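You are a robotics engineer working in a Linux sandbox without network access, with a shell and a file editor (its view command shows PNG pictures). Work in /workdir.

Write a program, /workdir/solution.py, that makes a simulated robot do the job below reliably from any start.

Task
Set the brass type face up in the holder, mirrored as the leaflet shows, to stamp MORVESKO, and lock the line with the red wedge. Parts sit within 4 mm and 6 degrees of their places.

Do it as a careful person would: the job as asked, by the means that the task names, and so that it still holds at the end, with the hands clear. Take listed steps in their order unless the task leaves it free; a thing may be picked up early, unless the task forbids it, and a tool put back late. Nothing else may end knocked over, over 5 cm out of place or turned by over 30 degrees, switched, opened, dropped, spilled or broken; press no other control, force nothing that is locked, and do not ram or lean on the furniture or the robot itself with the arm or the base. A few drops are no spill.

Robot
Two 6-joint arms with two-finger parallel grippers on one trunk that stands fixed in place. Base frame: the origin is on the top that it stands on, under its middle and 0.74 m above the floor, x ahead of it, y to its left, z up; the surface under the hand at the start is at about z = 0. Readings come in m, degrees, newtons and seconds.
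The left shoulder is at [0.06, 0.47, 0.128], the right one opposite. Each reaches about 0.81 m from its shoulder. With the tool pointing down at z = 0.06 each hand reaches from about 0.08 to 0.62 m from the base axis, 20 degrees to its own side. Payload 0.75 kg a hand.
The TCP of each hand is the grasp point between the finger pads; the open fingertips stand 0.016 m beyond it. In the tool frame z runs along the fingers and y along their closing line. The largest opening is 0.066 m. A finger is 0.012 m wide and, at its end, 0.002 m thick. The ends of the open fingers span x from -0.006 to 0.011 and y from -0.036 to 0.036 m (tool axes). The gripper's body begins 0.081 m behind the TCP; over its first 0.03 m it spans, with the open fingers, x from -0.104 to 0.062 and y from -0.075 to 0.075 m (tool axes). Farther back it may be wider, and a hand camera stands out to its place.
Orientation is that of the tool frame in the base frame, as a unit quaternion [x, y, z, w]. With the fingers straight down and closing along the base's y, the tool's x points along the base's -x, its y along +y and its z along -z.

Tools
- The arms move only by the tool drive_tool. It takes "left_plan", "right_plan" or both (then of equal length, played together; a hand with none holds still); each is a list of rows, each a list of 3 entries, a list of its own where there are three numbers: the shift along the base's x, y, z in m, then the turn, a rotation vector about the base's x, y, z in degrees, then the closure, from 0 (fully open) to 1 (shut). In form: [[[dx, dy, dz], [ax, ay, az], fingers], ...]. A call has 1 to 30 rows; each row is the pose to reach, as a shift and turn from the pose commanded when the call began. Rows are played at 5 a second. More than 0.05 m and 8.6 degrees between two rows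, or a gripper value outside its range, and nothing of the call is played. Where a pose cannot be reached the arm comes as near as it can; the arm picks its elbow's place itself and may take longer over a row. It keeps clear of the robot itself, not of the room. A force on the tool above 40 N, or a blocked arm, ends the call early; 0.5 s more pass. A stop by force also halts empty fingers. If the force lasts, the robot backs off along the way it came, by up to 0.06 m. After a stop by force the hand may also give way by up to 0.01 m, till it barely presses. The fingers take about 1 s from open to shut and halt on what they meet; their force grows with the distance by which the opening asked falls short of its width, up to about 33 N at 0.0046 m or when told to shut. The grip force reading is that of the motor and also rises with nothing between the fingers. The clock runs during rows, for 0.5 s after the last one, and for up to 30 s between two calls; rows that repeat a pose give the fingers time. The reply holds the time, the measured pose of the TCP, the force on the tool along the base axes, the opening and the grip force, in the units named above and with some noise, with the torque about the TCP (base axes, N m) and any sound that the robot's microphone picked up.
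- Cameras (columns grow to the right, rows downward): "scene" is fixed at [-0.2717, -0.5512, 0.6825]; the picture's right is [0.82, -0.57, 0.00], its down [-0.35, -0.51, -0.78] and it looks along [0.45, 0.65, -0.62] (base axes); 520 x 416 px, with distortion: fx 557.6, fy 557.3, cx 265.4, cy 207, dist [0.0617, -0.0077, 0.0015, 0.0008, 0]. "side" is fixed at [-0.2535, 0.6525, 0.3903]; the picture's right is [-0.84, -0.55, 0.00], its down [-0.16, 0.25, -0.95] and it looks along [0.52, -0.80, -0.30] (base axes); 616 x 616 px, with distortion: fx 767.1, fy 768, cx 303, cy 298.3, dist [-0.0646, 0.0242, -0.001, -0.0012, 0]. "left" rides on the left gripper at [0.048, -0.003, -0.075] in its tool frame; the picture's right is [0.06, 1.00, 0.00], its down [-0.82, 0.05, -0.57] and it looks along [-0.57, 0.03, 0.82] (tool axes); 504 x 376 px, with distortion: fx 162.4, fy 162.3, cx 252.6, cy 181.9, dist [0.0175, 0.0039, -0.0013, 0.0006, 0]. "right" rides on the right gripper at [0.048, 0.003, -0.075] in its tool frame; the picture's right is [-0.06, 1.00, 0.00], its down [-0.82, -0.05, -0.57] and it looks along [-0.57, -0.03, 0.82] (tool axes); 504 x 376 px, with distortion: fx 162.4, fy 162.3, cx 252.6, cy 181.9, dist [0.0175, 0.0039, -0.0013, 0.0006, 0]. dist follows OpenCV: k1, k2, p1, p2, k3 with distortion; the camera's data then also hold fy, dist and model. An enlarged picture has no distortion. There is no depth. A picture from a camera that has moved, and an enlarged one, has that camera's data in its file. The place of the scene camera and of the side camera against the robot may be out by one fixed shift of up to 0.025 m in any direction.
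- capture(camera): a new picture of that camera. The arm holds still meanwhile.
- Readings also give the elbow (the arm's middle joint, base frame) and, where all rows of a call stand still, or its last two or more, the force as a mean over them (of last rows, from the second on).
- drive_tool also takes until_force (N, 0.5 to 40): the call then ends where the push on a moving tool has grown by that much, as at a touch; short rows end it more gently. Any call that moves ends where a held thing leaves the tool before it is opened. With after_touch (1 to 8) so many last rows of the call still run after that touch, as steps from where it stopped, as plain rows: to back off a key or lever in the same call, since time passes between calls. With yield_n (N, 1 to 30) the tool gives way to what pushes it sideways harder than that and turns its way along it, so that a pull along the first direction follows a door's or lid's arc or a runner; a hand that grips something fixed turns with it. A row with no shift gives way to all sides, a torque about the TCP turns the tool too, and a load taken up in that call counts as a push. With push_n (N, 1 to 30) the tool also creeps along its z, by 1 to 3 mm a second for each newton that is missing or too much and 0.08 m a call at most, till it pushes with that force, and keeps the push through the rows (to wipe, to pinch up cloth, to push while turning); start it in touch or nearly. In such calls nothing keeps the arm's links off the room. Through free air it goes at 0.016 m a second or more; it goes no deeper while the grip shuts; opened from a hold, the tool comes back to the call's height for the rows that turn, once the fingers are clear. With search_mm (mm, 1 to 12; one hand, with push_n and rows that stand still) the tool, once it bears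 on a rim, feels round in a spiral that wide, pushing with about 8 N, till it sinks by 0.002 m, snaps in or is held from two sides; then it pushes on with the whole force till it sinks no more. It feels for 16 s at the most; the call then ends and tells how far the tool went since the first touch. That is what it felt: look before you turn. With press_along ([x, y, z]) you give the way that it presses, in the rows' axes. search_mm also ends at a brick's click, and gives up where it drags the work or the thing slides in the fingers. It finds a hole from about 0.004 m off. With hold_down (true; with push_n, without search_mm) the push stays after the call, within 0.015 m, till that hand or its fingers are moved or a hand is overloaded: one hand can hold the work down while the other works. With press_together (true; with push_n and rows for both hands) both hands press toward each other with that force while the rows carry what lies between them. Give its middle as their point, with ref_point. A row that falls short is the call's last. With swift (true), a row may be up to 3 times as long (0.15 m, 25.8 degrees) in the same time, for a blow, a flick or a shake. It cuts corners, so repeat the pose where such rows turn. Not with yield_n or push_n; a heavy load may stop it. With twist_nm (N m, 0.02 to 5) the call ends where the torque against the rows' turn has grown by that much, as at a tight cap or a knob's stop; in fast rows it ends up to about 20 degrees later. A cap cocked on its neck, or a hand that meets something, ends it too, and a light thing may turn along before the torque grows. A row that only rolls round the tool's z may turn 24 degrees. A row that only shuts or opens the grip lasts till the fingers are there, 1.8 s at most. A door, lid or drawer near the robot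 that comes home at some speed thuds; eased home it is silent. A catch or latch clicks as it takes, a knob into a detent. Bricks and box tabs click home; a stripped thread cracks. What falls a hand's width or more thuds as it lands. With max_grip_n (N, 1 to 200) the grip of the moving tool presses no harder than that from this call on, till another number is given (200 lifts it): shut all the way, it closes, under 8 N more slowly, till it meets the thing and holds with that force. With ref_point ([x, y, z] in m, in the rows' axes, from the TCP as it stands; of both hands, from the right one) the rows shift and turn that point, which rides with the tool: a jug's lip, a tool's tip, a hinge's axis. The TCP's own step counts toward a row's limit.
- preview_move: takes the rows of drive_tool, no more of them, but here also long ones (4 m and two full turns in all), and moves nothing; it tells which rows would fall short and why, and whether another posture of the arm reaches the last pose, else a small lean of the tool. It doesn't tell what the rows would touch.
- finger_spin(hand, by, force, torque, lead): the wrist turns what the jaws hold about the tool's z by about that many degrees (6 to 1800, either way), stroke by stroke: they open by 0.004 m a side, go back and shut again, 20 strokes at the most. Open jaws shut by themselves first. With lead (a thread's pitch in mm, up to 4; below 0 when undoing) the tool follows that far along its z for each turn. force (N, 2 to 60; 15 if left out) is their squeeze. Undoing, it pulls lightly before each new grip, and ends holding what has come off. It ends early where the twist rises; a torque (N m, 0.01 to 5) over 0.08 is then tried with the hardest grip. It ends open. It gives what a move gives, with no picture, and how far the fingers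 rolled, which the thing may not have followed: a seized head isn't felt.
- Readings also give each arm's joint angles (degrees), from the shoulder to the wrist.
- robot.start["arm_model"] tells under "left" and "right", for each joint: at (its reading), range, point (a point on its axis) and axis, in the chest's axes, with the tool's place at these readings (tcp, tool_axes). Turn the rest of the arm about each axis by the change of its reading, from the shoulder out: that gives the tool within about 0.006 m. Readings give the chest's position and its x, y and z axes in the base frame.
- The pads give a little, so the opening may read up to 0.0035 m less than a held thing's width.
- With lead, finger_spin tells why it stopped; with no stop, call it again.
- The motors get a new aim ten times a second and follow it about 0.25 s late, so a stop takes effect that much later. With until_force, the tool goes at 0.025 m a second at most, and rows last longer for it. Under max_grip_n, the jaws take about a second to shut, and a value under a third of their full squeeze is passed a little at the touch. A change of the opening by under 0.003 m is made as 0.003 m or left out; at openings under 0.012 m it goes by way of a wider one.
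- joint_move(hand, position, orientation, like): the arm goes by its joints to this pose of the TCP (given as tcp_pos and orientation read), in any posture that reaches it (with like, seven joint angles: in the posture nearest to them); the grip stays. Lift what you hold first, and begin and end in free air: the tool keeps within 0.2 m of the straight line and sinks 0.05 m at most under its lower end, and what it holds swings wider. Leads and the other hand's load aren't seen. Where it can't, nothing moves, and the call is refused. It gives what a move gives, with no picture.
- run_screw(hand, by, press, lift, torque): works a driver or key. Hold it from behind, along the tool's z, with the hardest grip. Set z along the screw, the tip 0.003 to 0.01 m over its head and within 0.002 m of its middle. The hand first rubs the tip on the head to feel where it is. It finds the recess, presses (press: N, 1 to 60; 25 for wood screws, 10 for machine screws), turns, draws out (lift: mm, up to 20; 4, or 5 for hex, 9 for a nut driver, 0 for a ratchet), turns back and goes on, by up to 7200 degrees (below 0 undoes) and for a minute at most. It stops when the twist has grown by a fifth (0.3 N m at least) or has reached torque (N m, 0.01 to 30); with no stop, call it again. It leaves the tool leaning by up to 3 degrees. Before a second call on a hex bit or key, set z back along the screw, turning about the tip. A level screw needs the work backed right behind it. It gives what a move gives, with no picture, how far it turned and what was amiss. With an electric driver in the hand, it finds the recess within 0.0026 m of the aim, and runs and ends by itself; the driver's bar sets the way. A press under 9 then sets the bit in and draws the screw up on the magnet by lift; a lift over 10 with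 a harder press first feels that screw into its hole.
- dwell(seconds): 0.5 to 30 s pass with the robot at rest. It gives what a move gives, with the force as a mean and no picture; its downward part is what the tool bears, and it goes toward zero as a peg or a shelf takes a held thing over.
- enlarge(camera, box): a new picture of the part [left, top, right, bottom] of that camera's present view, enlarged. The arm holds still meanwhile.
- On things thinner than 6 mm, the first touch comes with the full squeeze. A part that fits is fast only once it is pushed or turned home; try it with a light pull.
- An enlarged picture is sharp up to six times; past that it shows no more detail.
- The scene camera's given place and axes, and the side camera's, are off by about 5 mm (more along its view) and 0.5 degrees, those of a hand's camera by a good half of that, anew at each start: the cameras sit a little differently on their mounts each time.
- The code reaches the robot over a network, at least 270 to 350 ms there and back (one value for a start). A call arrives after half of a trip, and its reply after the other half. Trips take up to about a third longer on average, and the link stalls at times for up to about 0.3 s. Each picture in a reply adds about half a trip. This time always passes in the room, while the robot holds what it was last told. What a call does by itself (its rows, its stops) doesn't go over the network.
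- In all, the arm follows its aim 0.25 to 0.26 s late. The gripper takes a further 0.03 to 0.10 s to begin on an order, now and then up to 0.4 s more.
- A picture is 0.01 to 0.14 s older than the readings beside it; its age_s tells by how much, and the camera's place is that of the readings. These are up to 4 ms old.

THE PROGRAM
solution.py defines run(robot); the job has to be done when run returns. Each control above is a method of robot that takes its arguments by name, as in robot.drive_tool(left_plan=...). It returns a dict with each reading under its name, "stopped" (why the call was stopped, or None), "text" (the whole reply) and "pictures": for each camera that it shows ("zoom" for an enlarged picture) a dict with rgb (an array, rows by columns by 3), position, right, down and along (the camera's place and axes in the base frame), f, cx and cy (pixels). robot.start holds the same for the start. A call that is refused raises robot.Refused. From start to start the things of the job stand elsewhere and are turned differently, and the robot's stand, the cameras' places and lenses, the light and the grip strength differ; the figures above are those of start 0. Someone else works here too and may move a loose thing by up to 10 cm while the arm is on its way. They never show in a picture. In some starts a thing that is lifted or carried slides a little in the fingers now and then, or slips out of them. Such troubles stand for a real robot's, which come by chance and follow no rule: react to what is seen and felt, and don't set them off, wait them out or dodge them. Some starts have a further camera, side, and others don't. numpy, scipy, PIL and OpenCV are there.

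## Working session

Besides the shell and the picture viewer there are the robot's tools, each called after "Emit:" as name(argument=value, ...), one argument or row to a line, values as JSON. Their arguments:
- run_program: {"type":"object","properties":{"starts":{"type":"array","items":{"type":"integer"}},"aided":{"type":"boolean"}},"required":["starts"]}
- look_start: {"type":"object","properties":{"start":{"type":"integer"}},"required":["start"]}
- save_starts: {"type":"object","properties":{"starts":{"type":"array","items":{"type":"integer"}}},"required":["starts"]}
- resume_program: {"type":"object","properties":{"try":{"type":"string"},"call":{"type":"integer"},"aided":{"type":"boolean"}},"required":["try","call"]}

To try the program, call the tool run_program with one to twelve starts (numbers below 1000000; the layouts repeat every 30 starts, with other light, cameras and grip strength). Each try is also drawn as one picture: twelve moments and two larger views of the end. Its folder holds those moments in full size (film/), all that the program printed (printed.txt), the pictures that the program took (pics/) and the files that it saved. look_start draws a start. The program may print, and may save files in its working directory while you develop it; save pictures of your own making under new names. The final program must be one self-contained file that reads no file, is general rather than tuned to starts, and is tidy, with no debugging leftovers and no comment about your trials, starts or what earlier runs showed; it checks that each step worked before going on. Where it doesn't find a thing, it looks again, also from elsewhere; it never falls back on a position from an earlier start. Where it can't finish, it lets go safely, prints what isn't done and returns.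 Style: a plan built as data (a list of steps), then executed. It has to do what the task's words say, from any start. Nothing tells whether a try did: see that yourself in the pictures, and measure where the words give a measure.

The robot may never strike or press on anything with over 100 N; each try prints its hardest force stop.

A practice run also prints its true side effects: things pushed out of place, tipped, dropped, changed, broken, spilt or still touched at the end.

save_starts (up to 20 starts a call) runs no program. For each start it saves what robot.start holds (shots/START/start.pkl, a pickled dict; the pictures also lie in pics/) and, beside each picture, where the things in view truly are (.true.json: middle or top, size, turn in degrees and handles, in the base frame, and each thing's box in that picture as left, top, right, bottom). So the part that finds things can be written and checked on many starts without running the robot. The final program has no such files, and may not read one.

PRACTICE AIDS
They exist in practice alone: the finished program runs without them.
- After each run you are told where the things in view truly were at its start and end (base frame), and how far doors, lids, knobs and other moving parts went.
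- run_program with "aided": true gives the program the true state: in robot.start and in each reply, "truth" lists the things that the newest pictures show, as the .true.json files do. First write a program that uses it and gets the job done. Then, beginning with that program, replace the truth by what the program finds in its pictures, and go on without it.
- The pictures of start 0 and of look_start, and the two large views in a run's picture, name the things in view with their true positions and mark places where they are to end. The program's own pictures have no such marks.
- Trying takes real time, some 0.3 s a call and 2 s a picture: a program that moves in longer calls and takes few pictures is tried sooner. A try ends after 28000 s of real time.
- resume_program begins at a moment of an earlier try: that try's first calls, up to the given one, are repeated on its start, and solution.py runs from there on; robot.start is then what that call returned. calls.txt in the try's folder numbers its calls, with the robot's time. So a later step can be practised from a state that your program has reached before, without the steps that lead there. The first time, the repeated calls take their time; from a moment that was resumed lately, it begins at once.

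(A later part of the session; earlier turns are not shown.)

```bash
cd /workdir && cat src/40_seeing.py
```

```text
# ---------------------------------------------------------------------------- types and wedge

ON_A_PLANE = np.array([5 * MM, 5 * MM, 1e-5, 1e-4, 1e-4, 0.2])
ANY_WAY = np.array([5 * MM, 5 * MM, 5 * MM, 0.3, 0.3, 0.3])
GLYPH_CELL, GLYPH_CELLS = 0.6 * MM, 43
TO_GLYPH = shift(z=TYPE_HEIGHT / 2 + RELIEF)
COMPASS = np.array([(np.cos(angle), np.sin(angle)) for angle in np.arange(24) * 15 * DEG])
FACES = [spin(), spin(x=np.pi), spin(x=np.pi / 2), spin(x=-np.pi / 2), spin(y=np.pi / 2), spin(y=-np.pi / 2)]


def rectangle(x, y, z=0.0):
    return np.array([(x, y, z), (-x, y, z), (-x, -y, z), (x, -y, z)])


def glyph_loops(letter):
    return [np.pad(np.reshape(loop, (-1, 2)) * 0.1 * MM, ((0, 0), (0, 1))) for loop in GLYPHS[letter]]


def size_of(kind):
    return WEDGE_SIZE if kind == WEDGE else np.array([TYPE_WIDTHS[kind] * MM, TYPE_DEPTH, TYPE_HEIGHT])


def hull_of(kind, width=None):
    """Corners of a piece around the middle of its body."""
    x, y, z = size_of(kind) / 2
    if kind == WEDGE:
        levels = ((x - MM, y - MM, z), (x, y, z - MM), (x, y, 8 * MM - z), (8.2 * MM, 8.05 * MM, -z))
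        return np.vstack([rectangle(*level) for level in levels])
    x = x if width is None else width / 2
    relief = rectangle(x - 2.2 * MM, 6.3 * MM) if kind == UNREAD else glyph_loops(kind)[0]
    return np.vstack([rectangle(x, y, z), rectangle(x, y, -z), carry(TO_GLYPH, relief)])


def resting(kind, frame, floor):
    """The frame raised or lowered till the piece touches a floor."""
    return shift(z=floor - carry(frame, hull_of(kind))[:, 2].min()) @ frame


@dataclass(eq=False)
class Piece:
    """A type or the wedge: x runs along the line, y toward the letter's top, z toward its face."""
    kind: str
    frame: np.ndarray
    sure: bool = True
    sense_known: bool = False

    @property
    def place(self):
        return self.frame[:3, 3]

    @property
    def upright(self):
        return self.frame[2, 2] > np.cos(8 * DEG)

    @property
    def box(self):
        if not self.sure:
            return shift(*self.place), np.full(3, 13 * MM)
        half = size_of(self.kind) / 2
        return box(self.frame, -half, half + (0, 0, 0 if self.kind == WEDGE else RELIEF))


def patches(view, kind, gap):
    """Pixels of each connected patch of a piece's colour; gaps of so many pixels are bridged."""
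    mask = (((view.red if kind == WEDGE else view.brass) > 0.5) & (view.visible > 0)).astype(np.uint8)
    if gap > 3:
        mask = cv2.morphologyEx(mask, cv2.MORPH_OPEN, np.ones((3, 3), np.uint8))
    joined = cv2.morphologyEx(mask, cv2.MORPH_CLOSE, np.ones((gap | 1, gap | 1), np.uint8))
    labels = cv2.connectedComponents(joined)[1] * mask
    return [np.argwhere(labels == label)[:, ::-1] for label in 1 + np.flatnonzero(np.bincount(labels.ravel())[1:] >= 12)]


def spot_pieces(view):
    """Rough places of what looks like a type or the wedge in a wide picture."""
    found = []
    for kind in (UNREAD, WEDGE):
        for patch in patches(view, kind, 3):
            outline = view.at_height(cv2.convexHull(patch.astype(np.int32))[:, 0], MAT_Z + 10 * MM)
            moments = cv2.moments((outline[:, :2] / MM).astype(np.float32))
            if moments["m00"] > 90 and norm(np.ptp(outline, axis=0)) < 0.1:
                frame = shift(moments["m10"] / moments["m00"] * MM, moments["m01"] / moments["m00"] * MM, outline[0, 2])
                if view.facing(frame) > np.cos(55 * DEG):
                    found.append(Piece(kind, frame, sure=False))
    return found


def flattened(view, image, frame, xs, ys):
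    """The image as it lies on a frame's xy plane."""
    grid = np.stack([*np.meshgrid(xs, ys), np.zeros((len(ys), len(xs)))], -1)
    return sample(image, view.project(carry(frame, grid)))


@lru_cache
def glyph_templates(angles):
    """Normalised pictures of each face at each angle, and the masks of those faces."""
    keys, pictures, masks, fine = list(product(GLYPHS, angles)), [], [], 4
    for letter, angle in keys:
        layers = []
        for loops in (glyph_loops(letter), [rectangle(*(size_of(letter)[:2] / 2 - 0.6 * MM))]):
            canvas = np.zeros((GLYPH_CELLS * fine,) * 2, np.float32)
            cells = [carry(spin(z=angle * DEG), loop)[:, :2] / GLYPH_CELL + GLYPH_CELLS / 2 for loop in loops]
            cv2.fillPoly(canvas, [np.round(loop * fine - 0.5).astype(np.int32) for loop in cells], 1)
            layers.append(cv2.resize(canvas, (GLYPH_CELLS,) * 2, interpolation=cv2.INTER_AREA).ravel())
        glyph, face = layers[0], (layers[1] > 0.5).astype(np.float32)
        pictures.append(unit((glyph - glyph[face > 0].mean()) * face))
        masks.append(face)
    return keys, np.array(pictures).T, np.array(masks).T


def read_glyph(view, face, span, angles=tuple(range(0, 360, 6))):
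    """Best match of a letter on the plane of a face frame within span: score, letter and the piece's frame."""
    reach = int(span / GLYPH_CELL)
    steps = np.arange(-reach - GLYPH_CELLS // 2, reach + GLYPH_CELLS // 2 + 1) * GLYPH_CELL
    image = cv2.GaussianBlur(view.light, (0, 0), 0.35 * GLYPH_CELL * view.scale(face[:3, 3]))
    patch = flattened(view, image, face, steps, steps)
    windows = np.lib.stride_tricks.sliding_window_view(patch - patch.mean(), (GLYPH_CELLS,) * 2)
    windows = windows.reshape(-1, GLYPH_CELLS ** 2)
    keys, pictures, masks = glyph_templates(angles)
    scatter = windows ** 2 @ masks - (windows @ masks) ** 2 / masks.sum(0)
    scores = windows @ pictures / np.sqrt(np.maximum(scatter, 0) + 0.1 * masks.sum(0))
    window, best = np.unravel_index(scores.argmax(), scores.shape)
    y, x = (np.array(divmod(window, 2 * reach + 1)) - reach) * GLYPH_CELL
    letter, angle = keys[best]
    return scores[window, best], letter, face @ shift(x, y) @ spin(z=angle * DEG) @ inv(TO_GLYPH)


def fit_glyph(view, letter, frame, spread):
    """Refine a type's frame by the edges of its letter; returns the share of edges that fit as well."""
    face, share = fit_edges(frame @ TO_GLYPH, along_edges(glyph_loops(letter), 0.8 * MM), [(view, view.light, 0.15)],
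                            spread, np.array([1.2, 0.8, 0.7, 0.7, 0.7]) * MM)
    return face @ inv(TO_GLYPH), share


def read_upright(view, middles):
    """The standing type whose middle is near one of these places, or None."""
    matches = [read_glyph(view, shift(*middle) @ TO_GLYPH, 10 * MM) for middle in middles]
    score, letter, frame = max(matches, key=lambda match: match[0])
    frame, share = fit_glyph(view, letter, frame, ON_A_PLANE)
    level = fit_glyph(view, letter, frame, ANY_WAY)[0][2, 2] > np.cos(13 * DEG)
    return Piece(letter, frame) if score > 0.75 and share > 0.7 and level else None


def bears_label(view, frame):
    """Whether a standing type in this frame has print on the side below its letter's foot; None if unseen."""
    xs, ys = np.arange(-4.5, 4.6, 0.25) * MM, np.arange(0, 8.6, 0.25) * MM
    side = frame @ shift(y=-TYPE_DEPTH / 2) @ spin(x=np.pi / 2)
    shown = view.facing(side) > 0.28 and flattened(view, view.visible, side, xs, ys).all()
    if not shown or np.median(flattened(view, view.brass, side, xs, ys)) < 0.6:
        return None
    patch = cv2.GaussianBlur(flattened(view, view.light, side, xs, ys), (0, 0), 0.8)
    ink = cv2.morphologyEx(patch, cv2.MORPH_BLACKHAT, np.ones((9, 9), np.uint8)) / np.median(patch)
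    return np.percentile(ink, 92) > 0.1


class Silhouette:
    """How far a piece's patch of colour reaches in each direction of a picture; a sunk piece's foot is hidden."""

    def __init__(self, view, kind, place, sunk):
        self.view, self.scale = view, view.scale(place)
        middle = view.project(place)
        near = [patch for patch in patches(view, kind, int(2.5 * MM * self.scale))
                if len(patch) > (6 * MM * self.scale) ** 2 and norm(patch - middle, axis=1).min() < 12 * MM * self.scale]
        self.found = bool(near)
        if near:
            patch = min(near, key=lambda patch: norm(patch.mean(0) - middle))
            self.extent = (patch @ COMPASS.T).max(0) + 0.5
            self.middle = 2 * (self.extent @ COMPASS) / len(COMPASS)
            self.cut = ~view.shows(patch[(patch @ COMPASS.T).argmax(0)] + 3 * COMPASS)
            self.cut |= sunk & (COMPASS @ unit(view.project(place - (0, 0, MM)) - middle) > 0.1)

    def misses(self, points, trust=1.0):
        """By how many millimetres the points' hull exceeds the patch; a plain offset counts by trust."""
        excess = ((self.view.project(points) @ COMPASS.T).max(-2) - self.extent) / self.scale / MM
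        offset = excess[..., ~self.cut] @ np.linalg.pinv(COMPASS[~self.cut], 0.2).T @ COMPASS.T
        excess = excess - (1 - trust) * offset
        return np.where(self.cut, np.minimum(excess, 0), excess)


def fit_silhouettes(silhouettes, kind, frame, spread, width=None):
    """Refine a piece's frame, and an unread type's width; returns the misfit in millimetres as well."""
    def misfit(x):
        corners = hull_of(kind, None if width is None else np.clip(width + x[6] * 3 * MM, 13 * MM, 19.2 * MM))
        points = carry(nudged(frame, x[:6] * spread), corners)
        return np.concatenate([each.misses(points, 0.4 if each.view.measured else 0.12) for each in silhouettes] + [0.2 * x])

    fit = least_squares(misfit, np.zeros(7), loss="soft_l1", f_scale=0.3, diff_step=1e-3, max_nfev=15)
    return np.minimum(np.abs(fit.fun[:-7]), 1.5).mean(), nudged(frame, fit.x[:6] * spread)


def rough_frames(silhouettes, kind, width, count):
    """Distinct frames in which a piece would show about these silhouettes."""
    rays = [unit(each.view.frame[:3, :3] @ each.view.rays(each.middle)) for each in silhouettes]
    across = [np.eye(3) - np.outer(ray, ray) for ray in rays]
    middle = np.linalg.solve(sum(across), sum(a @ each.view.frame[:3, 3] for a, each in zip(across, silhouettes)))
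    turns = Rotation.from_euler("ZYZ", list(product(range(0, 360, 15), range(0, 181, 15), range(0, 180, 15))), True)
    corners = hull_of(kind, width) @ np.swapaxes(turns.as_matrix(), 1, 2) + middle
    costs = sum(np.minimum(np.abs(each.misses(corners, 0)), 2).mean(1) for each in silhouettes)
    frames = []
    for rotation in turns[np.argsort(costs)].as_matrix():
        if all((np.sum(rotation * other[:3, :3], 0) ** (2, 2, 1)).min() < 0.85 for other in frames):
            frames.append(pose(rotation, middle))
        if len(frames) == count:
            return frames


def laid_flat(kind, frame, floors):
    """The frame resting squarely on one of these floors, if it nearly does; else None."""
    axis = frame[:3, np.argmax(np.abs(frame[2, :3]))]
    axis = axis * np.sign(axis[2])
    level = nudged(frame, np.append(np.zeros(3), np.cross(axis, (0, 0, 1))))
    flat = min((resting(kind, level, floor) for floor in floors), key=lambda flat: abs(flat[2, 3] - frame[2, 3]))
    return flat if axis[2] > np.cos(8 * DEG) and abs(flat[2, 3] - frame[2, 3]) < 4 * MM else None


def make_out(silhouettes, kind):
    """A piece in any position, from enlarged pictures taken from several sides; or None."""
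    views = [each.view for each in silhouettes]
    fits = [fit_silhouettes(silhouettes, kind, frame, ANY_WAY, width)
            for width in ([None] if kind == WEDGE else [14.5 * MM, 18 * MM])
            for frame in rough_frames(silhouettes, kind, width, 12 if kind == WEDGE else 7)]
    fits.sort(key=lambda fit: fit[0])
    misfit, frame = fits[0]
    if kind != WEDGE:
        faces = [frame @ face @ shift(z=abs(face[:3, 2]) @ size_of(kind) / 2 + RELIEF / 2) for face in FACES]
        quarters = tuple(angle + nudge for angle in range(0, 360, 90) for nudge in (-5, 0, 5))
        matches = [read_glyph(view, face, 4 * MM, quarters) for face in faces for view in views if view.facing(face) > 0.3]
        score, letter, lettered = max(matches, key=lambda match: match[0])
        unseen = [fit for fit in fits if all(view.facing(fit[1] @ TO_GLYPH) < 0.4 for view in views)]
        if score > 0.7:
            kind, (misfit, frame) = letter, fit_silhouettes(silhouettes, letter, lettered, ANY_WAY)
        elif unseen:
            misfit, frame = unseen[0]
    flat = laid_flat(kind, frame, (0, MAT_Z, HOLDER_TOP - SLOT_DEPTH, HOLDER_TOP))
    if flat is not None and kind != UNREAD:
        frame = fit_silhouettes(silhouettes, kind, flat, ON_A_PLANE)[1]
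    return Piece(kind, frame) if misfit < 0.6 else None


def refind(view, piece, sunk=False):
    """The frame of a known piece that has at most shifted a little on its floor; or None."""
    if piece.kind in GLYPHS and piece.upright:
        score, letter, frame = read_glyph(view, piece.frame @ TO_GLYPH, 7 * MM, tuple(range(-24, 25, 4)))
        frame, share = fit_glyph(view, letter, frame, ON_A_PLANE)
        return frame if letter == piece.kind and score > 0.68 and share > 0.55 else None
    silhouette = Silhouette(view, piece.kind, piece.place, sunk)
    if not silhouette.found:
        return None
    width = size_of(UNREAD)[0] if piece.kind == UNREAD else None
    misfit, frame = fit_silhouettes([silhouette], piece.kind, piece.frame, ON_A_PLANE, width)
    return frame if misfit < 0.7 else None


# ---------------------------------------------------------------------------- mat, holder and leaflet

MAP_CELL = 2 * MM
MAP_X, MAP_Y = np.arange(0.03, 0.62, MAP_CELL), np.arange(-0.55, 0.55, MAP_CELL)


def top_view(views, feature, z):
    """A map of a feature at a height, merged from wide pictures; rows run along y."""
    grid = np.stack([*np.meshgrid(MAP_X, MAP_Y), np.full((len(MAP_Y), len(MAP_X)), z)], -1)
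    total, weights = 0, 1e-6
    for view in views:
        pixels, sight = view.project(grid), unit(grid - view.frame[:3, 3])
        weight = view.shows(pixels) * (sight @ view.frame[:3, 2] > 0.4) * (sight[..., 2] < -0.45) * sight[..., 2] ** 6
        total, weights = total + weight * sample(feature(view).astype(np.float32), pixels), weights + weight
    return total / weights


def find_mat(views):
    """Least and greatest x and y of the mat, or None."""
    mat = top_view(views, lambda view: mat_mask(view.rgb), MAT_Z) > 0.5
    xs, ys = MAP_X[mat.sum(0) * MAP_CELL > 0.15], MAP_Y[mat.sum(1) * MAP_CELL > 0.06]
    return np.array([[xs[0], ys[0]], [xs[-1], ys[-1]]]) if len(xs) > 50 and len(ys) > 100 else None


def fit_holder(views, frame, reaches=(2.5, 1.5, 1, 1, 1)):
    """Refine the holder's frame by the outline of its top; None where it isn't there."""
    outline = along_edges([rectangle(*HOLDER_HALF)], MM)
    spread = np.array([5 * MM, 0.15 * MM, 1e-5, 1e-4, 1e-4, 0.3 * DEG])
    frame, share = fit_edges(frame, outline, [(view, view.pale, 0.15) for view in views], spread, np.array(reaches) * MM)
    return frame if share > 0.45 else None


def find_holder(views, mat):
    """The holder's frame, or None."""
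    grey = top_view(views, lambda view: view.grey, HOLDER_TOP).astype(np.float32)
    grey *= np.outer((MAP_Y > mat[0, 1]) & (MAP_Y < mat[1, 1]), (MAP_X > mat[0, 0]) & (MAP_X < mat[1, 0]))
    best, frame = 0.45, None
    for angle in np.arange(-20, 21, 2) * DEG:
        inner, outer = np.zeros((2, 111, 111), np.float32)
        for canvas, half in ((inner, HOLDER_HALF), (outer, HOLDER_HALF + 8 * MM)):
            corners = carry(spin(z=angle), rectangle(*half))[:, :2] / MAP_CELL + 55
            cv2.fillConvexPoly(canvas, np.round(corners).astype(np.int32), 1)
        scores = cv2.filter2D(grey, -1, inner / inner.sum() - (outer - inner) / (outer - inner).sum())
        row, column = np.unravel_index(scores.argmax(), scores.shape)
        if scores[row, column] > best:
            best, frame = scores[row, column], shift(MAP_X[column], MAP_Y[row], HOLDER_TOP) @ spin(z=angle)
    for reaches in ((5, 4, 3), (3, 2), (2, 1.5), (1.5, 1.2)):
        if frame is not None:
            frame = fit_holder([view for view in views if view.facing(frame) > 0.7], frame, reaches)
    return frame


def find_leaflet(views, mat):
    """A box that holds the leaning leaflet; where that isn't seen, a wall behind the whole mat."""
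    def paper(view):
        return (view.grey > 0.6) & (view.light > 1.15 * np.median(view.light[mat_mask(view.rgb) | (view.grey < 0.3)]))

    white = ndimage.binary_opening(top_view(views, paper, 0) * (MAP_X > mat[1, 0]) > 0.5, np.ones((3, 2)))
    ys, xs = MAP_Y[white.any(1)], MAP_X[white.argmax(1)][white.any(1)]
    lines = list(product(mat[1, 0] + np.arange(0, 0.15, 2 * MM), np.tan(np.arange(-15, 15.1, 0.5) * DEG)))
    on_line = [np.abs(xs - x - slope * ys) < 3 * MM for x, slope in lines]
    best = int(np.argmax(np.sum(on_line, 1)))
    (x, slope), ys = lines[best], ys[on_line[best]]
    if len(ys) * MAP_CELL < 0.1:
        x, slope, ys = mat[1, 0] + 15 * MM, 0, mat[:, 1]
    middle, half_width = (ys.min() + ys.max()) / 2, max(np.ptp(ys) / 2, 0.42 - np.ptp(ys) / 2) + 10 * MM
    foot = shift(x + slope * middle - 2 * MM, middle) @ spin(z=-np.arctan(slope)) @ spin(y=26 * DEG)
    return box(foot, (0, -half_width, -0.03), (0.1, half_width, 0.31))
```

```bash
cd /workdir && cat src/50_room.py src/60_plans.py
```

```text
# ---------------------------------------------------------------------------- room to move

TRUNK_RADIUS = 75 * MM
TRAVEL_HEIGHTS = (0.085, 0.125, 0.17)


def ring(x0, x1, y0, y1, z, spacing):
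    """Points around a rectangle."""
    xs, ys = (np.linspace(a, b, int(np.ceil((b - a) / spacing)) + 1) for a, b in ((x0, x1), (y0, y1)))
    return [(x, y, z) for x, y in product(xs, ys) if x in (xs[0], xs[-1]) or y in (ys[0], ys[-1])]


def finger_points(opening):
    """Points on each of the two fingers, in the fingertip frame."""
    gap, finger = opening / MM / 2, []
    for up in (0, 3, 6, 9, 12, 16, 20, 25, 32, 40, 50, 62, 76):
        spread = min(up, 55)
        finger += ring(-5 - 0.34 * spread, 5 + 0.17 * spread, gap, gap + 2.5 + 0.52 * spread, -up, 3 + up / 6)
    return [np.array(finger) * (MM, side * MM, MM) for side in (1, -1)]


@lru_cache
def gripper_points(opening):
    """Points on the gripper in the fingertip frame, and the distance that each is to keep from things."""
    body = [point for up in (97, 125, 160) for point in ring(-38, 38, -75, 75, -up, 14)]
    body += [point for up in (97, 125, 160) for point in ring(-107, -38, -32, 32, -up, 14)]
    body += [point for up in (84, 105, 130) for point in ring(30, 62, -22, 22, -up, 14)]
    body += [point for up in (190, 220, 250) for point in ring(-40, 40, -45, 45, -up, 30)]
    points = np.vstack([*finger_points(opening), np.array(body) * MM])
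    return points, 1.2 * MM - 0.06 * points[:, 2]


def clearance(boxes, tips, opening, load=()):
    """Least spare distance of the gripper and its load, at these poses, from the trunk and the boxes."""
    points, margins = gripper_points(round(opening, 3))
    points, margins = np.vstack([points, *load]), np.append(margins, [5 * MM] * len(load))
    tips = np.reshape(tips, (-1, 4, 4))
    world = points @ np.swapaxes(tips[:, :3, :3], 1, 2) + tips[:, None, :3, 3]
    least = (norm(world[..., :2], axis=-1) - TRUNK_RADIUS - margins).min()
    return min(least, *((box_distance(*each, world) - margins).min() for each in boxes))


def raised(tips, height):
    """The poses lifted to a height, where they are below it."""
    tips = np.array(tips)
    tips[..., 2, 3] = np.maximum(tips[..., 2, 3], height)
    return tips


def strain(hand, tips):
    """How near these poses and the way up from them come to the arm's limits: 0 to 1, or infinite beyond."""
    slack = np.minimum(hand.slack(tips), hand.slack(raised(tips, TRAVEL_HEIGHTS[0])))
    return np.where(slack > 0.3 * DEG, np.maximum(1 - slack / (6 * DEG), 0), np.inf)


class Bench:
    """What is known of the things on the table."""

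    def __init__(self, shoulders):
        self.mat = self.holder = self.leaflet = None
        self.loose, self.line, self.dismissed = [], [], []
        self.furniture = [box(shift(), (-1, -1, -0.1), (1, 1, 0))]
        for x, y, _ in shoulders:
            self.furniture += [box(shift(x, y), (-0.11, -0.09, 0), (0.11, 0.09, 0.025)),
                               box(shift(x, y), (-0.06, -0.06, 0), (0.06, 0.06, 0.2))]

    def _holder_part(self, low, high):
        return box(self.holder, np.array(low) * MM, np.array(high) * MM)

    @property
    def handle(self):
        return self._holder_part((20, -12, -24), (128, 12, 1))

    @property
    def cleats(self):
        return [self._holder_part((-28, y - 14, -24), (28, y + 14, -17)) for y in (-82, 82)]

    def things(self, without=None):
        """Boxes around everything that stands on the mat or near it."""
        if self.holder is None:
            return []
        holder = box(self.holder, (*-HOLDER_HALF, MAT_Z - HOLDER_TOP), (*HOLDER_HALF, 0))
        pieces = [piece.box for piece in self.loose + self.line if piece is not without]
        return [self.leaflet, holder, self.handle, *self.cleats, *pieces]

    def obstacles(self, without=None):
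        board = [] if self.mat is None else [box(shift(), (*self.mat[0], 0), (*self.mat[1], MAT_Z))]
        return self.furniture + board + self.things(without)

    def inside_mat(self, points):
        """How far points lie inside the mat's edge."""
        return np.minimum(points[..., :2] - self.mat[0], self.mat[1] - points[..., :2]).min(-1)

    def in_slot(self, point):
        x, y, _ = np.abs(carry(inv(self.holder), point))
        return bool(x < 8 * MM and y < SLOT_HALF_LENGTH)

    def standing_places(self, view, place):
        """Where on the line of sight to a place the middle of a standing type could be."""
        floors = (0, MAT_Z, HOLDER_TOP - SLOT_DEPTH, HOLDER_TOP)
        table, mat, slot, rim = middles = [view.at_height(view.project(place), z + TYPE_HEIGHT / 2) for z in floors]
        on_rim = np.all(np.abs(carry(inv(self.holder), rim))[:2] < HOLDER_HALF)
        possible = self.inside_mat(table) < -5 * MM, self.inside_mat(mat) > -4 * MM, self.in_slot(slot), on_rim
        return [middle for middle, may_be in zip(middles, possible) if may_be] or [table]

    def seat(self, index):
        """The frame in which a piece of the sequence belongs; the wedge takes the middle of what is left."""
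        sizes = np.array([size_of(kind) for kind in SEQUENCE[:index + 1]])
        start = sizes[:-1, 0].sum() - SLOT_HALF_LENGTH
        end = SLOT_HALF_LENGTH if SEQUENCE[index] == WEDGE else start + sizes[-1, 0]
        return self.holder @ shift(0, (start + end) / 2, sizes[-1, 2] / 2 - SLOT_DEPTH) @ spin(z=-np.pi / 2)

    def room_at(self, points, without=None):
        """Distance of points from the nearest thing or the mat's edge."""
        return np.min([self.inside_mat(points) + 8 * MM] + [box_distance(*each, points) for each in self.things(without)], 0)

    def free_spots(self, without=None):
        """Places on the mat with room to set a piece down."""
        xs, ys = (np.arange(low + 20 * MM, high, 25 * MM) for low, high in self.mat.T)
        spots = np.array(list(product(xs, ys, [MAT_Z])))
        return spots[self.room_at(spots + (0, 0, 5 * MM), without) > 24 * MM]

    def masked(self, view, without=None):
        """The picture without the known things that have a piece's colour."""
        pieces = [piece.box for piece in self.loose + self.line if piece.sure and piece is not without]
        return view.without([self.handle, *self.cleats, *pieces])

    def notice(self, view):
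        """Take note of what looks like a piece and isn't known yet."""
        for piece in spot_pieces(self.masked(view)):
            on_leaflet = box_distance(*self.leaflet, piece.place) < 0
            in_reach = 0.03 < piece.place[0] < 0.55 and abs(piece.place[1]) < 0.5 and norm(piece.place) > TRUNK_RADIUS
            known = [other.place for other in self.loose + self.line] + self.dismissed
            if in_reach and not on_leaflet and all(norm((piece.place - place)[:2]) > 20 * MM for place in known):
                self.loose.append(piece)

    def replace(self, old, new):
        """Put what was made out, or nothing, in the place of a rough sighting."""
        self.loose.remove(old)
        if new is None:
            self.dismissed.append(old.place)
        elif all(norm(new.place - piece.place) > 8 * MM for piece in self.line):
            self.loose = [piece for piece in self.loose if norm(new.place - piece.place) > 14 * MM] + [new]


# ---------------------------------------------------------------------------- choosing moves

FINGER_ROOM = 9 * MM
ENTRY_GAP = 4 * MM
LEAN_RANGE = (-42 * DEG, 51 * DEG)
YAWS = np.array([spin(z=angle * DEG) for angle in range(0, 360, 15)])


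@dataclass
class Hold:
    """A hand and the pose of its fingertips in a piece's frame."""
    hand: Hand
    grip: np.ndarray
    cost: float = 0.0

    def width(self, kind):
        return np.abs(self.grip[:3, 1]) @ size_of(kind)


def grip_from(down, across, lean, rise, aside=0.0):
    """Fingertips that close along an axis of a piece, lean about it and end by rise above its middle."""
    down = unit(down - across * (across @ down))
    square = pose(np.column_stack([np.cross(across, down), across, down]))
    return square @ shift(aside, 0, -rise - 5 * MM * abs(np.sin(lean))) @ spin(y=-lean)


def lean_of(tip):
    return np.arctan2(-tip[2, 0], -tip[2, 2])


def entry_of(bench, index):
    """Where a piece goes down into the slot: a type leaves a gap to its neighbour at first."""
    return bench.seat(index) @ shift(x=0 if SEQUENCE[index] == WEDGE else -ENTRY_GAP)


class Planner:
    """Finds the next move that brings a piece toward its seat."""

    def __init__(self, hands, bench):
        self.hands, self.bench = hands, bench
        self.failed = []

    def effort(self, hold, frames):
        """Cost of a hold on a piece in these frames; poses that have failed cost more."""
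        tips = frames @ hold.grip
        near_failure = [(norm(tips[..., :3, 3] - tip[:3, 3], axis=-1) < 15 * MM)
                        & (np.sum(tips[..., :3, :3] * tip[:3, :3], (-1, -2)) > 2.95) for tip in self.failed]
        return hold.cost + strain(hold.hand, tips) + 1.5 * sum(near_failure)

    def has_room(self, hold, piece, frame, spare=0.0):
        """Whether the open fingers can come down to their hold on a piece in that frame."""
        tip = frame @ hold.grip
        tips = [tip, shift(z=35 * MM) @ tip]
        return clearance(self.bench.obstacles(piece), tips, hold.width(piece.kind) + FINGER_ROOM) > spare

    def setting_holds(self, piece, index):
        """Holds with which a piece can be set in its seat, best first."""
        seat, entry, obstacles = self.bench.seat(index), entry_of(self.bench, index), self.bench.obstacles(piece)
        holds = []
        for hand, sign, lean, aside in product(self.hands, (1, -1), (0, 8, -8, 16, -16, 24, -24, 32, -32), (0, 3, -3)):
            grip = grip_from(np.array([0, 0, -1]), np.array([0, sign, 0]), lean * DEG, 3.5 * MM, aside * MM)
            cost = float(self.effort(Hold(hand, grip, abs(lean) / 12 + abs(aside) / 6), seat))
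            if np.isfinite(cost) and clearance(obstacles, entry @ grip, TYPE_DEPTH) > 0:
                holds.append(Hold(hand, grip, cost))
        return sorted(holds, key=lambda hold: hold.cost)

    def carrying_holds(self, frame, rests):
        """Holds on a piece in this frame from which it can be set down in one of the rests, best first."""
        down, options = -frame[2, :3], []
        sides = [sign * axis for axis in np.eye(3)[:2] for sign in (1, -1) if abs(axis @ down) < 0.5]
        for across, lean, rest in product(sides, (0, 12, -12, 24, -24, 33, -33, 40, -40, 45, 50), rests):
            for rise, weakness in ((-3 * MM, 0), (MM, 0.3), (5 * MM, 1.5)):
                grip = grip_from(down, across, lean * DEG, rise)
                final = lean_of(rest @ grip)
                if abs((rest @ grip)[2, 1]) < 0.15 and LEAN_RANGE[0] < final < LEAN_RANGE[1]:
                    tilt = np.arccos(min(np.abs(rest[2, :3]).max(), 1))
                    cost = max(abs(lean) * DEG, abs(final)) / (20 * DEG) + tilt / (10 * DEG) + weakness
                    options += [(Hold(hand, grip, cost), rest) for hand in self.hands]
        return sorted(options, key=lambda option: option[0].cost)

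    def pick_among(self, holds, piece, frame, spare):
        """The cheapest of these holds that can be taken on a piece in that frame, or None."""
        costs = [float(self.effort(hold, frame)) for hold in holds]
        return next((holds[k] for k in np.argsort(costs)
                     if np.isfinite(costs[k]) and self.has_room(holds[k], piece, frame, spare)), None)

    def places(self, piece, rest):
        """Frames in which a piece may be set down on the mat."""
        spots = pose(np.tile(np.eye(3), (len(free := self.bench.free_spots(piece)), 1, 1)), free)
        return (spots[:, None] @ YAWS @ resting(piece.kind, rest, 0)).reshape(-1, 4, 4)

    def put_down(self, hold, piece, rest, next_holds=()):
        """A frame on the mat for a held piece from which one of the next holds can be taken; or None."""
        goals = self.places(piece, rest)
        settled = goals @ inv(rest) @ min(FACES, key=lambda face: norm(face[2] - rest[2]))
        costs = self.effort(hold, goals) + 2 * norm(goals[:, :2, 3] - self.bench.holder[:2, 3], axis=1)
        costs += np.maximum(1 - self.bench.room_at(goals[:, :3, 3], piece) / (40 * MM), 0)
        if next_holds:
            costs += np.min([self.effort(each, settled) for each in next_holds], 0)
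        for k in np.argsort(costs)[:25]:
            if np.isfinite(costs[k]) and self.has_room(hold, piece, goals[k]):
                if not next_holds or self.pick_among(next_holds, piece, settled[k], 0):
                    return goals[k]
        return None

    def transfer(self, piece, rests, next_holds, spare):
        """A hold and a frame on the mat that bring a piece into one of these rests; or None."""
        options = [(float(self.effort(hold, piece.frame)), hold, rest) for hold, rest in self.carrying_holds(piece.frame, rests)]
        options = sorted((option for option in options if np.isfinite(option[0])), key=lambda option: option[0])
        takeable = (option for option in options if self.has_room(option[1], piece, piece.frame, spare))
        for _, hold, rest in islice(takeable, 40):
            goal = self.put_down(hold, piece, rest, next_holds(rest))
            if goal is not None:
                return hold, goal
        return None

    def next_move(self, piece, index):
        """A hold and a frame on the mat, or no frame if the piece can go straight into its seat.

        A piece that can't is handed over or stood up; one that can't be stood up is laid down anew.
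        """
        setting = self.setting_holds(piece, index)
        setting = [hold for hold in setting if hold.cost < setting[0].cost + 1.6]
        standing = [spin()] + [spin(**{axis: angle * DEG}) for axis in "xy" for angle in (8, -8, 16, -16)]

        def standing_up(rest):
            return [hold for hold, _ in self.carrying_holds(rest, standing[:1])][:12]

        for spare in (0, -2 * MM):
            ready = piece.kind == SEQUENCE[index] and piece.upright
            hold = self.pick_among(setting, piece, piece.frame, spare) if ready else None
            move = ((hold, None) if hold else None) \
                or self.transfer(piece, standing, lambda rest: setting[:12], spare) \
                or self.transfer(piece, FACES[2:], standing_up, spare) \
                or self.transfer(piece, standing, lambda rest: (), spare)
            if move:
                return move
        raise Trouble(f"no way to take hold of the {piece.kind}")
```

```bash
cd /workdir && cat src/70_job.py
```

```text
# ---------------------------------------------------------------------------- the job

HOVER = shift(z=35 * MM)
BEARINGS = np.arange(12) * 30 * DEG
VIEWING_TURNS = np.array([hand_down(0, 0, 0, yaw * DEG, lean * DEG)
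                          for yaw in range(0, 360, 30) for lean in (0, -18, 18)])

# Where each arm looks from: x, distance to its side, turn of the camera toward that side, lean.
SURVEY = [(0.25, 0.33, 90, -15), (0.26, 0.25, 90, 0), (0.25, 0.14, 90, 0), (0.25, 0.03, 90, 0),
          (0.24, 0.10, 160, 0), (0.26, 0.20, 20, -12), (0.27, 0.24, -60, 12)]
SEARCH = [(0.30, 0.42, 90, -15), (0.32, 0.30, 90, 0), (0.30, 0.17, 90, 0), (0.30, 0.06, 90, -10),
          (0.21, 0.08, 90, -10), (0.17, 0.18, 90, 0), (0.16, 0.28, 90, 0)]


def turn_between(a, b):
    return abs((a - b + np.pi) % (2 * np.pi) - np.pi)


class Job:
    """The two arms at work; only one is over the bench at a time."""

    def __init__(self, robot):
        self.robot, ruling = robot, Ruling()
        self.hands = [Hand(robot, name, ruling) for name in ("left", "right")]
        self.bench = Bench([hand.chain.shoulder for hand in self.hands])
        self.planner = Planner(self.hands, self.bench)
        self.active = self.held = None
        self.doubts = 0

    # ---- getting about

    @staticmethod
    def parked(hand):
        return hand_down(0.27, hand.side * 0.45, 0.2, -hand.side * 0.5)

    def route(self, hand, goal):
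        """Poses that lead up, across and over the goal without touching anything; or None."""
        obstacles = self.bench.obstacles(self.held and self.held[0])
        load = carry(inv(self.held[1].grip), hull_of(self.held[0].kind)) if self.held else ()

        def spare(tips):
            return clearance(obstacles, tips, hand.opening, load)

        for height, detour in product(TRAVEL_HEIGHTS, (None, 0.26, 0.32, 0.2)):
            start, end = raised([hand.tip, goal], height)
            between = [] if detour is None else [shift(detour - tip[0, 3]) @ tip for tip in (start, end)]
            tips = [start, *between, end]
            joints = [hand.joints_for(tip) for tip in tips]
            way = hand.tip_at(np.vstack([hand.way(a, b, 20 * MM) for a, b in zip(joints, joints[1:])]))
            in_reach = hand.slack(way).min() > min(hand.slack(start), 0) - 4 * DEG * (detour is None)
            if in_reach and spare(way) >= min(0, spare(hand.tip), spare(goal)) - 0.1 * MM:
                return tips
        return None

    def engage(self, hand):
        """Make this the working hand, after moving the other one aside."""
        other, self.active = self.active, self.active or hand
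        if other not in (None, hand):
            self.travel(other, self.parked(other))
            self.active = hand

    def travel(self, hand, goal):
        self.engage(hand)
        tips = self.route(hand, goal)
        if tips is None:
            self.planner.failed += [goal, inv(HOVER) @ goal]
            raise Trouble("no free way for the arm")
        if tips[0][2, 3] > hand.tip[2, 3] + 10 * MM:
            hand.move(tips[0])
        hand.move(*tips[1:])
        if norm(difference(hand.tip, goal)[:3]) > 5 * MM:
            hand.move(goal)

    # ---- looking

    def look(self, hand):
        view = hand.look()
        if self.bench.holder is not None:
            if self.held:
                self.held[0].frame = view.tip @ inv(self.held[1].grip)
            self.bench.notice(view.without([(self.held[0].frame, np.full(3, 15 * MM))] if self.held else []))
        return view

    def sweep(self, stations):
        """Wide pictures by both arms from these stations."""
        views = []
        for hand in sorted(self.hands, key=lambda hand: hand is not self.active):
            self.open_wide(hand)
            for x, y, yaw, lean in stations:
                tip = hand_down(x, hand.side * y, 0.115, -hand.side * yaw * DEG, lean * DEG)
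                if hand.slack(tip) > 0 and clearance(self.bench.obstacles(), tip, FULL_OPENING) > 0:
                    self.travel(hand, tip)
                    views.append(self.look(hand))
        return views

    def open_wide(self, hand):
        if hand.closure > 0:
            self.travel(hand, raised(hand.tip, TRAVEL_HEIGHTS[0]))
            hand.set_opening(FULL_OPENING)

    def viewpoints(self, place, bearings):
        """Hands and poses that show a place at a slant from these compass directions, nearest first."""
        options = []
        for hand, bearing in product(self.hands, bearings):
            eye, tips = place + 0.15 * np.array([0.65 * np.cos(bearing), 0.65 * np.sin(bearing), 1]), VIEWING_TURNS.copy()
            tips[:, :3, 3] = eye - tips[:, :3, :3] @ hand.eye[:3, 3]
            right, down, ahead = ((place - eye) @ (tips @ hand.eye)[:, :3, :3]).T
            above_fingers = (np.abs(right) < 0.8 * ahead) & (down < -0.4 * ahead)
            between_fingers = (np.abs(right) < 0.12 * ahead) & (down < 0.25 * ahead)
            costs = (np.abs(hand.joints_for(tips) - hand.joints).sum(1) + 10 * (1 + tips[:, 2, 2]) + 2 * strain(hand, tips)
                     + 3 * (hand is not self.active) + 2 * (self.bench.inside_mat(eye) < 0))
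            usable = (down > -0.85 * ahead) & (above_fingers | between_fingers) & np.isfinite(costs)
            options += [(cost, hand, tip) for cost, tip in zip(costs[usable], tips[usable])]
        return [option[1:] for option in sorted(options, key=lambda option: option[0])]

    def view_of(self, place, bearings, radius=27 * MM):
        """An enlarged picture of a place from one of these compass directions, or None."""
        for hand, tip in self.viewpoints(place, bearings):
            untried = all(norm(tip - failed) > 0.01 for failed in self.planner.failed)
            if untried and clearance(self.bench.obstacles(), tip, FULL_OPENING) > 3 * MM:
                self.open_wide(hand)
                self.travel(hand, tip)
                return hand.zoom(self.look(hand), place, radius)
        return None

    def examine(self, rough):
        """Find out what a roughly known piece is and how it lies."""
        kind, bearings, silhouettes, piece = WEDGE if rough.kind == WEDGE else UNREAD, BEARINGS, [], None
        for tries in range(1, 6):
            view = self.view_of(rough.place, bearings)
            if view is None:
                break
            taken = heading(view.frame[:3, 3] - rough.place)
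            bearings = bearings[turn_between(bearings, taken) > (70 if tries < 3 else 40) * DEG]
            view = self.bench.masked(view, rough)
            silhouette = Silhouette(view, kind, rough.place, self.bench.in_slot(rough.place))
            if silhouette.found:
                silhouettes.append(silhouette)
                rough.frame = shift(*view.at_height(silhouette.middle, rough.place[2]))
                piece = None if kind == WEDGE else read_upright(view, self.bench.standing_places(view, rough.place))
            elif tries > len(silhouettes) + 1:
                break
            if piece is None and len(silhouettes) >= 3:
                piece = make_out(silhouettes, kind)
            if piece is not None and (piece.kind != UNREAD or tries > 3):
                break
        if piece is None and len(silhouettes) == 2:
            piece = make_out(silhouettes, kind)
        self.bench.replace(rough, piece)

    def examine_all(self):
        while rough := [piece for piece in self.bench.loose if not piece.sure]:
            here = self.active.tip[:3, 3]
            self.examine(min(rough, key=lambda piece: norm(piece.place - here) + (piece.place[1] * self.active.side < 0)))

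    def find_label(self, piece):
        """Turn the frame of a letter that looks alike both ways round so that its label is at its foot."""
        frames, unviewed = [piece.frame @ spin(z=angle * DEG) for angle in ALIKE_TURNS[piece.kind]], BEARINGS
        for _ in range(4):
            sides = np.array([heading(-frame[:3, 1]) for frame in frames])
            shown = (turn_between(unviewed[:, None], sides) < 53 * DEG).sum(1)
            view = next(filter(None, (self.view_of(piece.place, unviewed[shown == count]) for count in (2, 1))), None)
            if view is None:
                break
            unviewed = unviewed[turn_between(unviewed, heading(view.frame[:3, 3] - piece.place)) > 20 * DEG]
            offset = self.relocate(view, piece)
            labels = [bears_label(self.bench.masked(view, piece), shift(*offset) @ frame) for frame in frames]
            frames = [shift(*offset) @ frame for frame, label in zip(frames, labels) if (label if any(labels) else label is None)]
            if len(frames) < 2:
                break
        piece.frame, piece.sense_known = (frames or [piece.frame])[0], True

    def relocate(self, view, piece):
        """Update a loose piece from a close picture; returns how far it lay from where it was thought to be."""
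        frame = refind(self.bench.masked(view, piece), piece, self.bench.in_slot(piece.place))
        if frame is None:
            piece.sure, self.bench.dismissed = False, []
            raise Trouble(f"the {piece.kind} is not where it was")
        offset, piece.frame = frame[:3, 3] - piece.place, frame
        return offset

    def find(self, kind):
        """A loose piece of this kind; failing that, a type whose face could not be seen."""
        for stations in ((), SURVEY[:4], SEARCH):
            if stations:
                self.bench.dismissed = []
                self.sweep(stations)
            self.examine_all()
            found = [piece for piece in self.bench.loose if piece.kind == kind]
            if not found and kind != WEDGE and stations:
                found = [piece for piece in self.bench.loose if piece.kind == UNREAD]
            if found:
                return min(found, key=lambda piece: piece.place[1] - self.bench.in_slot(piece.place))
        raise Trouble(f"the {kind} can't be found")

    # ---- handling

    def pick(self, piece, hold):
        hand, width = hold.hand, hold.width(piece.kind)
        self.travel(hand, HOVER @ piece.frame @ hold.grip)
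        hand.set_opening(width + FINGER_ROOM)
        if norm(self.relocate(hand.zoom(self.look(hand), piece.place, 27 * MM), piece)) > 8 * MM:
            raise Trouble(f"the {piece.kind} has moved")
        tip = piece.frame @ hold.grip
        if hand.slack(tip) < -0.2 * DEG or not self.planner.has_room(hold, piece, piece.frame, -2.5 * MM):
            raise Trouble(f"no room to take the {piece.kind}")
        up = np.cross(tip[:3, 1], np.cross((0, 0, 1), tip[:3, 1]))
        hand.settle(shift(*up * 19 * MM) @ tip)
        piece.sure = False
        self.planner.failed.append(tip)
        hand.move(tip, pace=10 * MM)
        if norm(difference(hand.tip, tip)[:3]) > 7 * MM:
            raise Trouble(f"the fingers didn't come down beside the {piece.kind}")
        if norm(difference(hand.tip, tip)[:3]) > 1.2 * MM:
            hand.settle(tip, (1.2 * MM, 1.2 * MM, 0.8 * MM), tries=2)
        hand.set_opening(0)
        if abs(hand.opening + 0.85 * MM - width) > (5 if piece.kind == UNREAD else 1.3) * MM:
            hand.set_opening(max(width, hand.opening) + FINGER_ROOM)
            raise Trouble(f"the fingers didn't close squarely on the {piece.kind}")
        self.planner.failed.pop()
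        self.bench.loose.remove(piece)
        piece.sure = True
        self.held = piece, replace(hold, grip=hold.grip @ shift(*carry(inv(tip), hand.tip[:3, 3]) * (1, 0, 1)))
        hand.move(HOVER @ tip, pace=12 * MM, free=False)

    def check_held(self):
        piece, hold = self.held
        if hold.hand.opening < 8 * MM:
            raise Trouble(f"the {piece.kind} slipped out")

    def release(self):
        piece, hold = self.held
        self.check_held()
        piece.frame = hold.hand.tip @ inv(hold.grip)
        hold.hand.set_opening(hold.hand.opening + MM + FINGER_ROOM)
        self.held = None
        self.bench.loose.append(piece)
        hold.hand.move(shift(z=40 * MM) @ hold.hand.tip, pace=12 * MM, free=False)

    def put_down(self, goal):
        """Set the held piece on the mat; one that was tipped on the way has to be examined anew."""
        piece, hold = self.held
        tip, was_upright = goal @ hold.grip, piece.upright
        self.travel(hold.hand, HOVER @ tip)
        self.check_held()
        self.look(hold.hand)
        if self.bench.room_at(goal[:3, 3]) < 18 * MM:
            raise Trouble("something is in the way on the mat")
        hold.hand.settle(shift(z=8 * MM) @ tip, (1.5 * MM,) * 3)
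        hold.hand.move(shift(z=-2 * MM) @ tip, pace=4 * MM, free=False)
        if hold.hand.tip[2, 3] > tip[2, 3] + MM:
            hold.hand.move(shift(z=-5 * MM) @ tip, pace=4 * MM, free=False)
        piece.sure = was_upright and goal[2, 2] > 0.999
        self.release()
        piece.frame = shift(*(piece.place - goal[:3, 3]) * (1, 1, 0)) @ goal

    def aim_at_seat(self, index):
        """Measure the holder and the held piece in one picture; a piece that has slid is to be taken anew."""
        piece, hold = self.held
        self.travel(hold.hand, HOVER @ entry_of(self.bench, index) @ hold.grip)
        self.check_held()
        wide = self.look(hold.hand)
        view = hold.hand.zoom(wide, piece.place - (0, 0, 8 * MM), 40 * MM)
        holder = fit_holder([view.without([piece.box])], self.bench.holder)
        if holder is None:
            self.bench.holder = None
            raise Trouble("the holder is not where it was")
        self.bench.holder = holder
        if any(self.bench.in_slot(other.place) for other in self.bench.loose):
            raise Trouble("something lies in the slot")
        piece.frame = view.tip @ inv(hold.grip)
        seen = refind(view.without([self.bench.handle]), piece)
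        if seen is None or norm(seen[:3, 3] - piece.place) > (2 + self.doubts) * MM:
            self.doubts += 1
            raise Trouble(f"the {piece.kind} has slid in the fingers")
        hold.grip = shift(x=piece.frame[:3, 0] @ (piece.place - seen[:3, 3])) @ hold.grip

    def insert(self, index):
        """Lower the held piece into the slot, slide it against the line and press it onto the floor."""
        self.aim_at_seat(index)
        piece, hold = self.held
        hand, seat = hold.hand, self.bench.seat(index)
        entry, seated = entry_of(self.bench, index) @ hold.grip, seat @ hold.grip
        overshoot = (0 if piece.kind == WEDGE else MM) * seat[:3, 0]
        hand.settle(shift(z=15 * MM) @ entry, (0.4 * MM, MM, MM))
        hand.move(shift(z=2 * MM) @ entry, pace=6 * MM, free=False)
        if hand.tip[2, 3] > entry[2, 3] + 8 * MM:
            raise Trouble(f"the {piece.kind} doesn't go into the slot")
        hand.move(shift(*2 * overshoot + (0, 0, 2 * MM)) @ seated, pace=3 * MM, free=False)
        hand.move(shift(*overshoot - (0, 0, 3 * MM)) @ seated, pace=3 * MM, free=False)
        self.release()
        piece.frame = seat
        if not self.is_seated(hand.zoom(self.look(hand), piece.place, 35 * MM), piece, 1.8 + 0.4 * self.doubts):
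            piece.sure, self.doubts = False, self.doubts + 1
            raise Trouble(f"the {piece.kind} doesn't sit right")
        self.bench.loose.remove(piece)
        self.bench.line.append(piece)
        self.doubts = 0

    def is_seated(self, view, piece, millimetres):
        seen = refind(self.bench.masked(view, piece) if piece.kind == WEDGE else view, piece, sunk=True)
        return (seen is not None and norm(seen[:3, 3] - piece.place) < min(millimetres, 3.2) * MM
                and turn_between(heading(seen[:3, 0]), heading(piece.frame[:3, 0])) < 8 * DEG)

    def recover(self):
        """After trouble: lift the hand clear, and set down or look for what it held."""
        hand = self.active
        if hand is None:
            return
        if not hand.aim_known:
            hand.back_off(TRAVEL_HEIGHTS[0])
        if self.held and hand.opening < 8 * MM:
            piece, self.held = self.held[0], None
            self.bench.dismissed = []
            self.bench.loose.append(Piece(piece.kind, shift(*hand.tip[:2, 3], MAT_Z + 10 * MM), sure=False))
        if self.bench.holder is None and self.bench.mat is not None:
            self.survey()
        if self.held:
            piece, hold = self.held
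            frame = hand.tip @ inv(hold.grip)
            goal = self.planner.put_down(hold, piece, pose(frame[:3, :3]))
            if goal is None:
                raise Trouble("no place to set the piece down")
            self.put_down(goal)
            piece.sure = False

    # ---- the steps

    def get_ready(self):
        for hand in self.hands:
            hand.take_stand(hand.joints_for(self.parked(hand)))
            hand.find_swing_limit()
            if not hand.aim_known:
                raise Trouble("an arm was stopped")

    def survey(self):
        """Calibrate the arms on the mat's ruling, and find the mat, the holder, the leaflet and the pieces."""
        views = []
        for stations in (SURVEY, SEARCH):
            views += [view for view in self.sweep(stations) if view.measured]
            mat = find_mat(views) if views else None
            holder = None if mat is None else find_holder(views, mat)
            if holder is not None:
                self.bench.mat, self.bench.holder, self.bench.leaflet = mat, holder, find_leaflet(views, mat)
                for view in views:
                    self.bench.notice(view)
                return
        raise Trouble("the holder can't be found")

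    def sight_fingertips(self):
        """Show each camera its own fingertips against bare mat."""
        for hand in sorted(self.hands, key=lambda hand: hand is not self.active):
            self.open_wide(hand)
            tips = np.array([hand_down(x, y, 0.065, yaw * DEG) for x, y, _ in self.bench.free_spots()
                             for yaw in range(0, 360, 45)])
            eyes, fingers = (tips @ hand.eye)[:, None, :3, 3], finger_outline(FULL_OPENING)[0][::8]
            sights = fingers @ np.swapaxes(tips[:, :3, :3], 1, 2) + tips[:, None, :3, 3] - eyes
            behind = eyes + sights * (MAT_Z + 5 * MM - eyes[..., 2:]) / sights[..., 2:]
            costs = strain(hand, tips) - np.minimum(self.bench.room_at(behind), 25 * MM).mean(1) / MM
            costs += 0.1 * np.abs(hand.joints_for(tips) - hand.joints).sum(1)
            free = (tips[k] for k in np.argsort(costs)
                    if np.isfinite(costs[k]) and clearance(self.bench.obstacles(), tips[k], FULL_OPENING) > 8 * MM)
            for tip in islice(free, 0, 40, 5):
                self.travel(hand, tip)
                if sight_fingers(hand):
                    break
            else:
                raise Trouble("the fingertips can't be seen")

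    def set_piece(self, last):
        """Work till the line is set up to this place of the sequence."""
        for _ in range(20):
            index = len(self.bench.line)
            if index > last:
                return
            piece = self.find(SEQUENCE[index])
            strays = [other for other in self.bench.loose if other is not piece and self.bench.in_slot(other.place)]
            if strays:
                piece, move = strays[0], self.planner.transfer(strays[0], FACES, lambda rest: (), -2 * MM)
                if move is None:
                    raise Trouble("the slot can't be cleared")
            else:
                if piece.kind in ALIKE_TURNS and piece.upright and not piece.sense_known:
                    self.find_label(piece)
                move = self.planner.next_move(piece, index)
            hold, goal = move
            self.pick(piece, hold)
            if goal is None:
                self.insert(index)
            else:
                self.put_down(goal)
        raise Trouble("the piece doesn't get to its seat")

    def press_wedge(self):
        """Push the wedge home with the shut fingers."""
        wedge = self.bench.line[-1]
        top = wedge.frame @ shift(z=WEDGE_SIZE[2] / 2)
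        holds = [Hold(hand, grip_from(np.array([0, 0, -1]), np.array([0, sign, 0]), lean * DEG, 0), abs(lean) / 12)
                 for hand, sign, lean in product(self.hands, (1, -1), (0, 10, -10, 20, -20, 30, -30))]
        hold = min((hold for hold in holds if clearance(self.bench.obstacles(wedge), top @ hold.grip, 0) > -MM),
                   key=lambda hold: self.planner.effort(hold, top) + 0.3 * (hold.hand is not self.active))
        hand, tip = hold.hand, top @ hold.grip
        self.travel(hand, HOVER @ tip)
        self.look(hand)
        hand.set_opening(0)
        hand.settle(shift(z=8 * MM) @ tip, (MM, MM, 1.5 * MM))
        hand.move(shift(z=-13 * MM) @ tip, pace=3 * MM, free=False)
        height = hand.tip[2, 3] - tip[2, 3]
        hand.move(HOVER @ tip, pace=10 * MM, free=False)
        if height > 3 * MM:
            raise Trouble("the wedge stands proud")

    def inspect(self):
        """Look at the line from its side, where a piece that stands proud shows too; set anew what is amiss."""
        bench = self.bench
        if len(bench.line) < len(SEQUENCE):
            self.set_piece(len(LINE))
            self.press_wedge()
        for first in range(0, len(SEQUENCE), 3):
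            doubtful, sides = bench.line[first:first + 3], np.array([0, 30, -30, 180, 150, -150, 60, -60]) * DEG
            for _ in range(3):
                view = self.view_of(bench.line[first + 1].place, sides, 36 * MM) if doubtful else None
                if view is not None:
                    sides = sides[turn_between(sides, heading(view.frame[:3, 3] - bench.line[first + 1].place)) > 20 * DEG]
                    doubtful = [piece for piece in doubtful if not self.is_seated(view, piece, 3)]
            if doubtful:
                index = bench.line.index(doubtful[0])
                bench.loose += bench.line[index:]
                bench.line, doubtful[0].sure = bench.line[:index], False
                raise Trouble(f"the {doubtful[0].kind} doesn't sit right")

    def withdraw(self):
        hand = self.active
        if hand is not None:
            self.travel(hand, self.parked(hand))
            hand.set_opening(FULL_OPENING)

    def let_go(self):
        """Lower what is still held onto whatever is below it, and open the fingers."""
        if self.held:
            hand = self.held[1].hand
            try:
                hand.play([hand.joints_for(shift(z=MAT_Z - hand.tip[2, 3]) @ hand.tip)], until_force=8)
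            except Halted:
                pass
            self.held = None
            hand.set_opening(hand.opening + FINGER_ROOM)
            hand.back_off(TRAVEL_HEIGHTS[0])

    def attempt(self, action, *arguments, tries=10):
        """Do a step, recovering from trouble in between; returns what went wrong at last, or None."""
        trouble = None
        for _ in range(tries):
            try:
                if trouble is not None:
                    self.recover()
                return action(self, *arguments)
            except (Trouble, self.robot.Refused) as error:
                trouble = error
        return trouble


PLAN = [
    ("move the arms aside", Job.get_ready),
    ("survey the bench", Job.survey),
    ("sight the fingertips", Job.sight_fingertips),
    ("read the types", Job.examine_all),
    *[(f"set the {letter}", Job.set_piece, index) for index, letter in enumerate(LINE)],
    ("put in the wedge", Job.set_piece, len(LINE)),
    ("push the wedge home", Job.press_wedge),
    ("inspect the line", Job.inspect),
    ("take the hands clear", Job.withdraw),
]


def run(robot):
    job = Job(robot)
    for number, (title, *step) in enumerate(PLAN):
        trouble = job.attempt(*step)
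        if trouble is not None:
            for action in (Job.recover, Job.let_go, Job.withdraw):
                job.attempt(action, tries=2)
            print(f"Stopped because {trouble}. Not done: " + "; ".join(step[0] for step in PLAN[number:]))
            return
        print("Done:", title)
```

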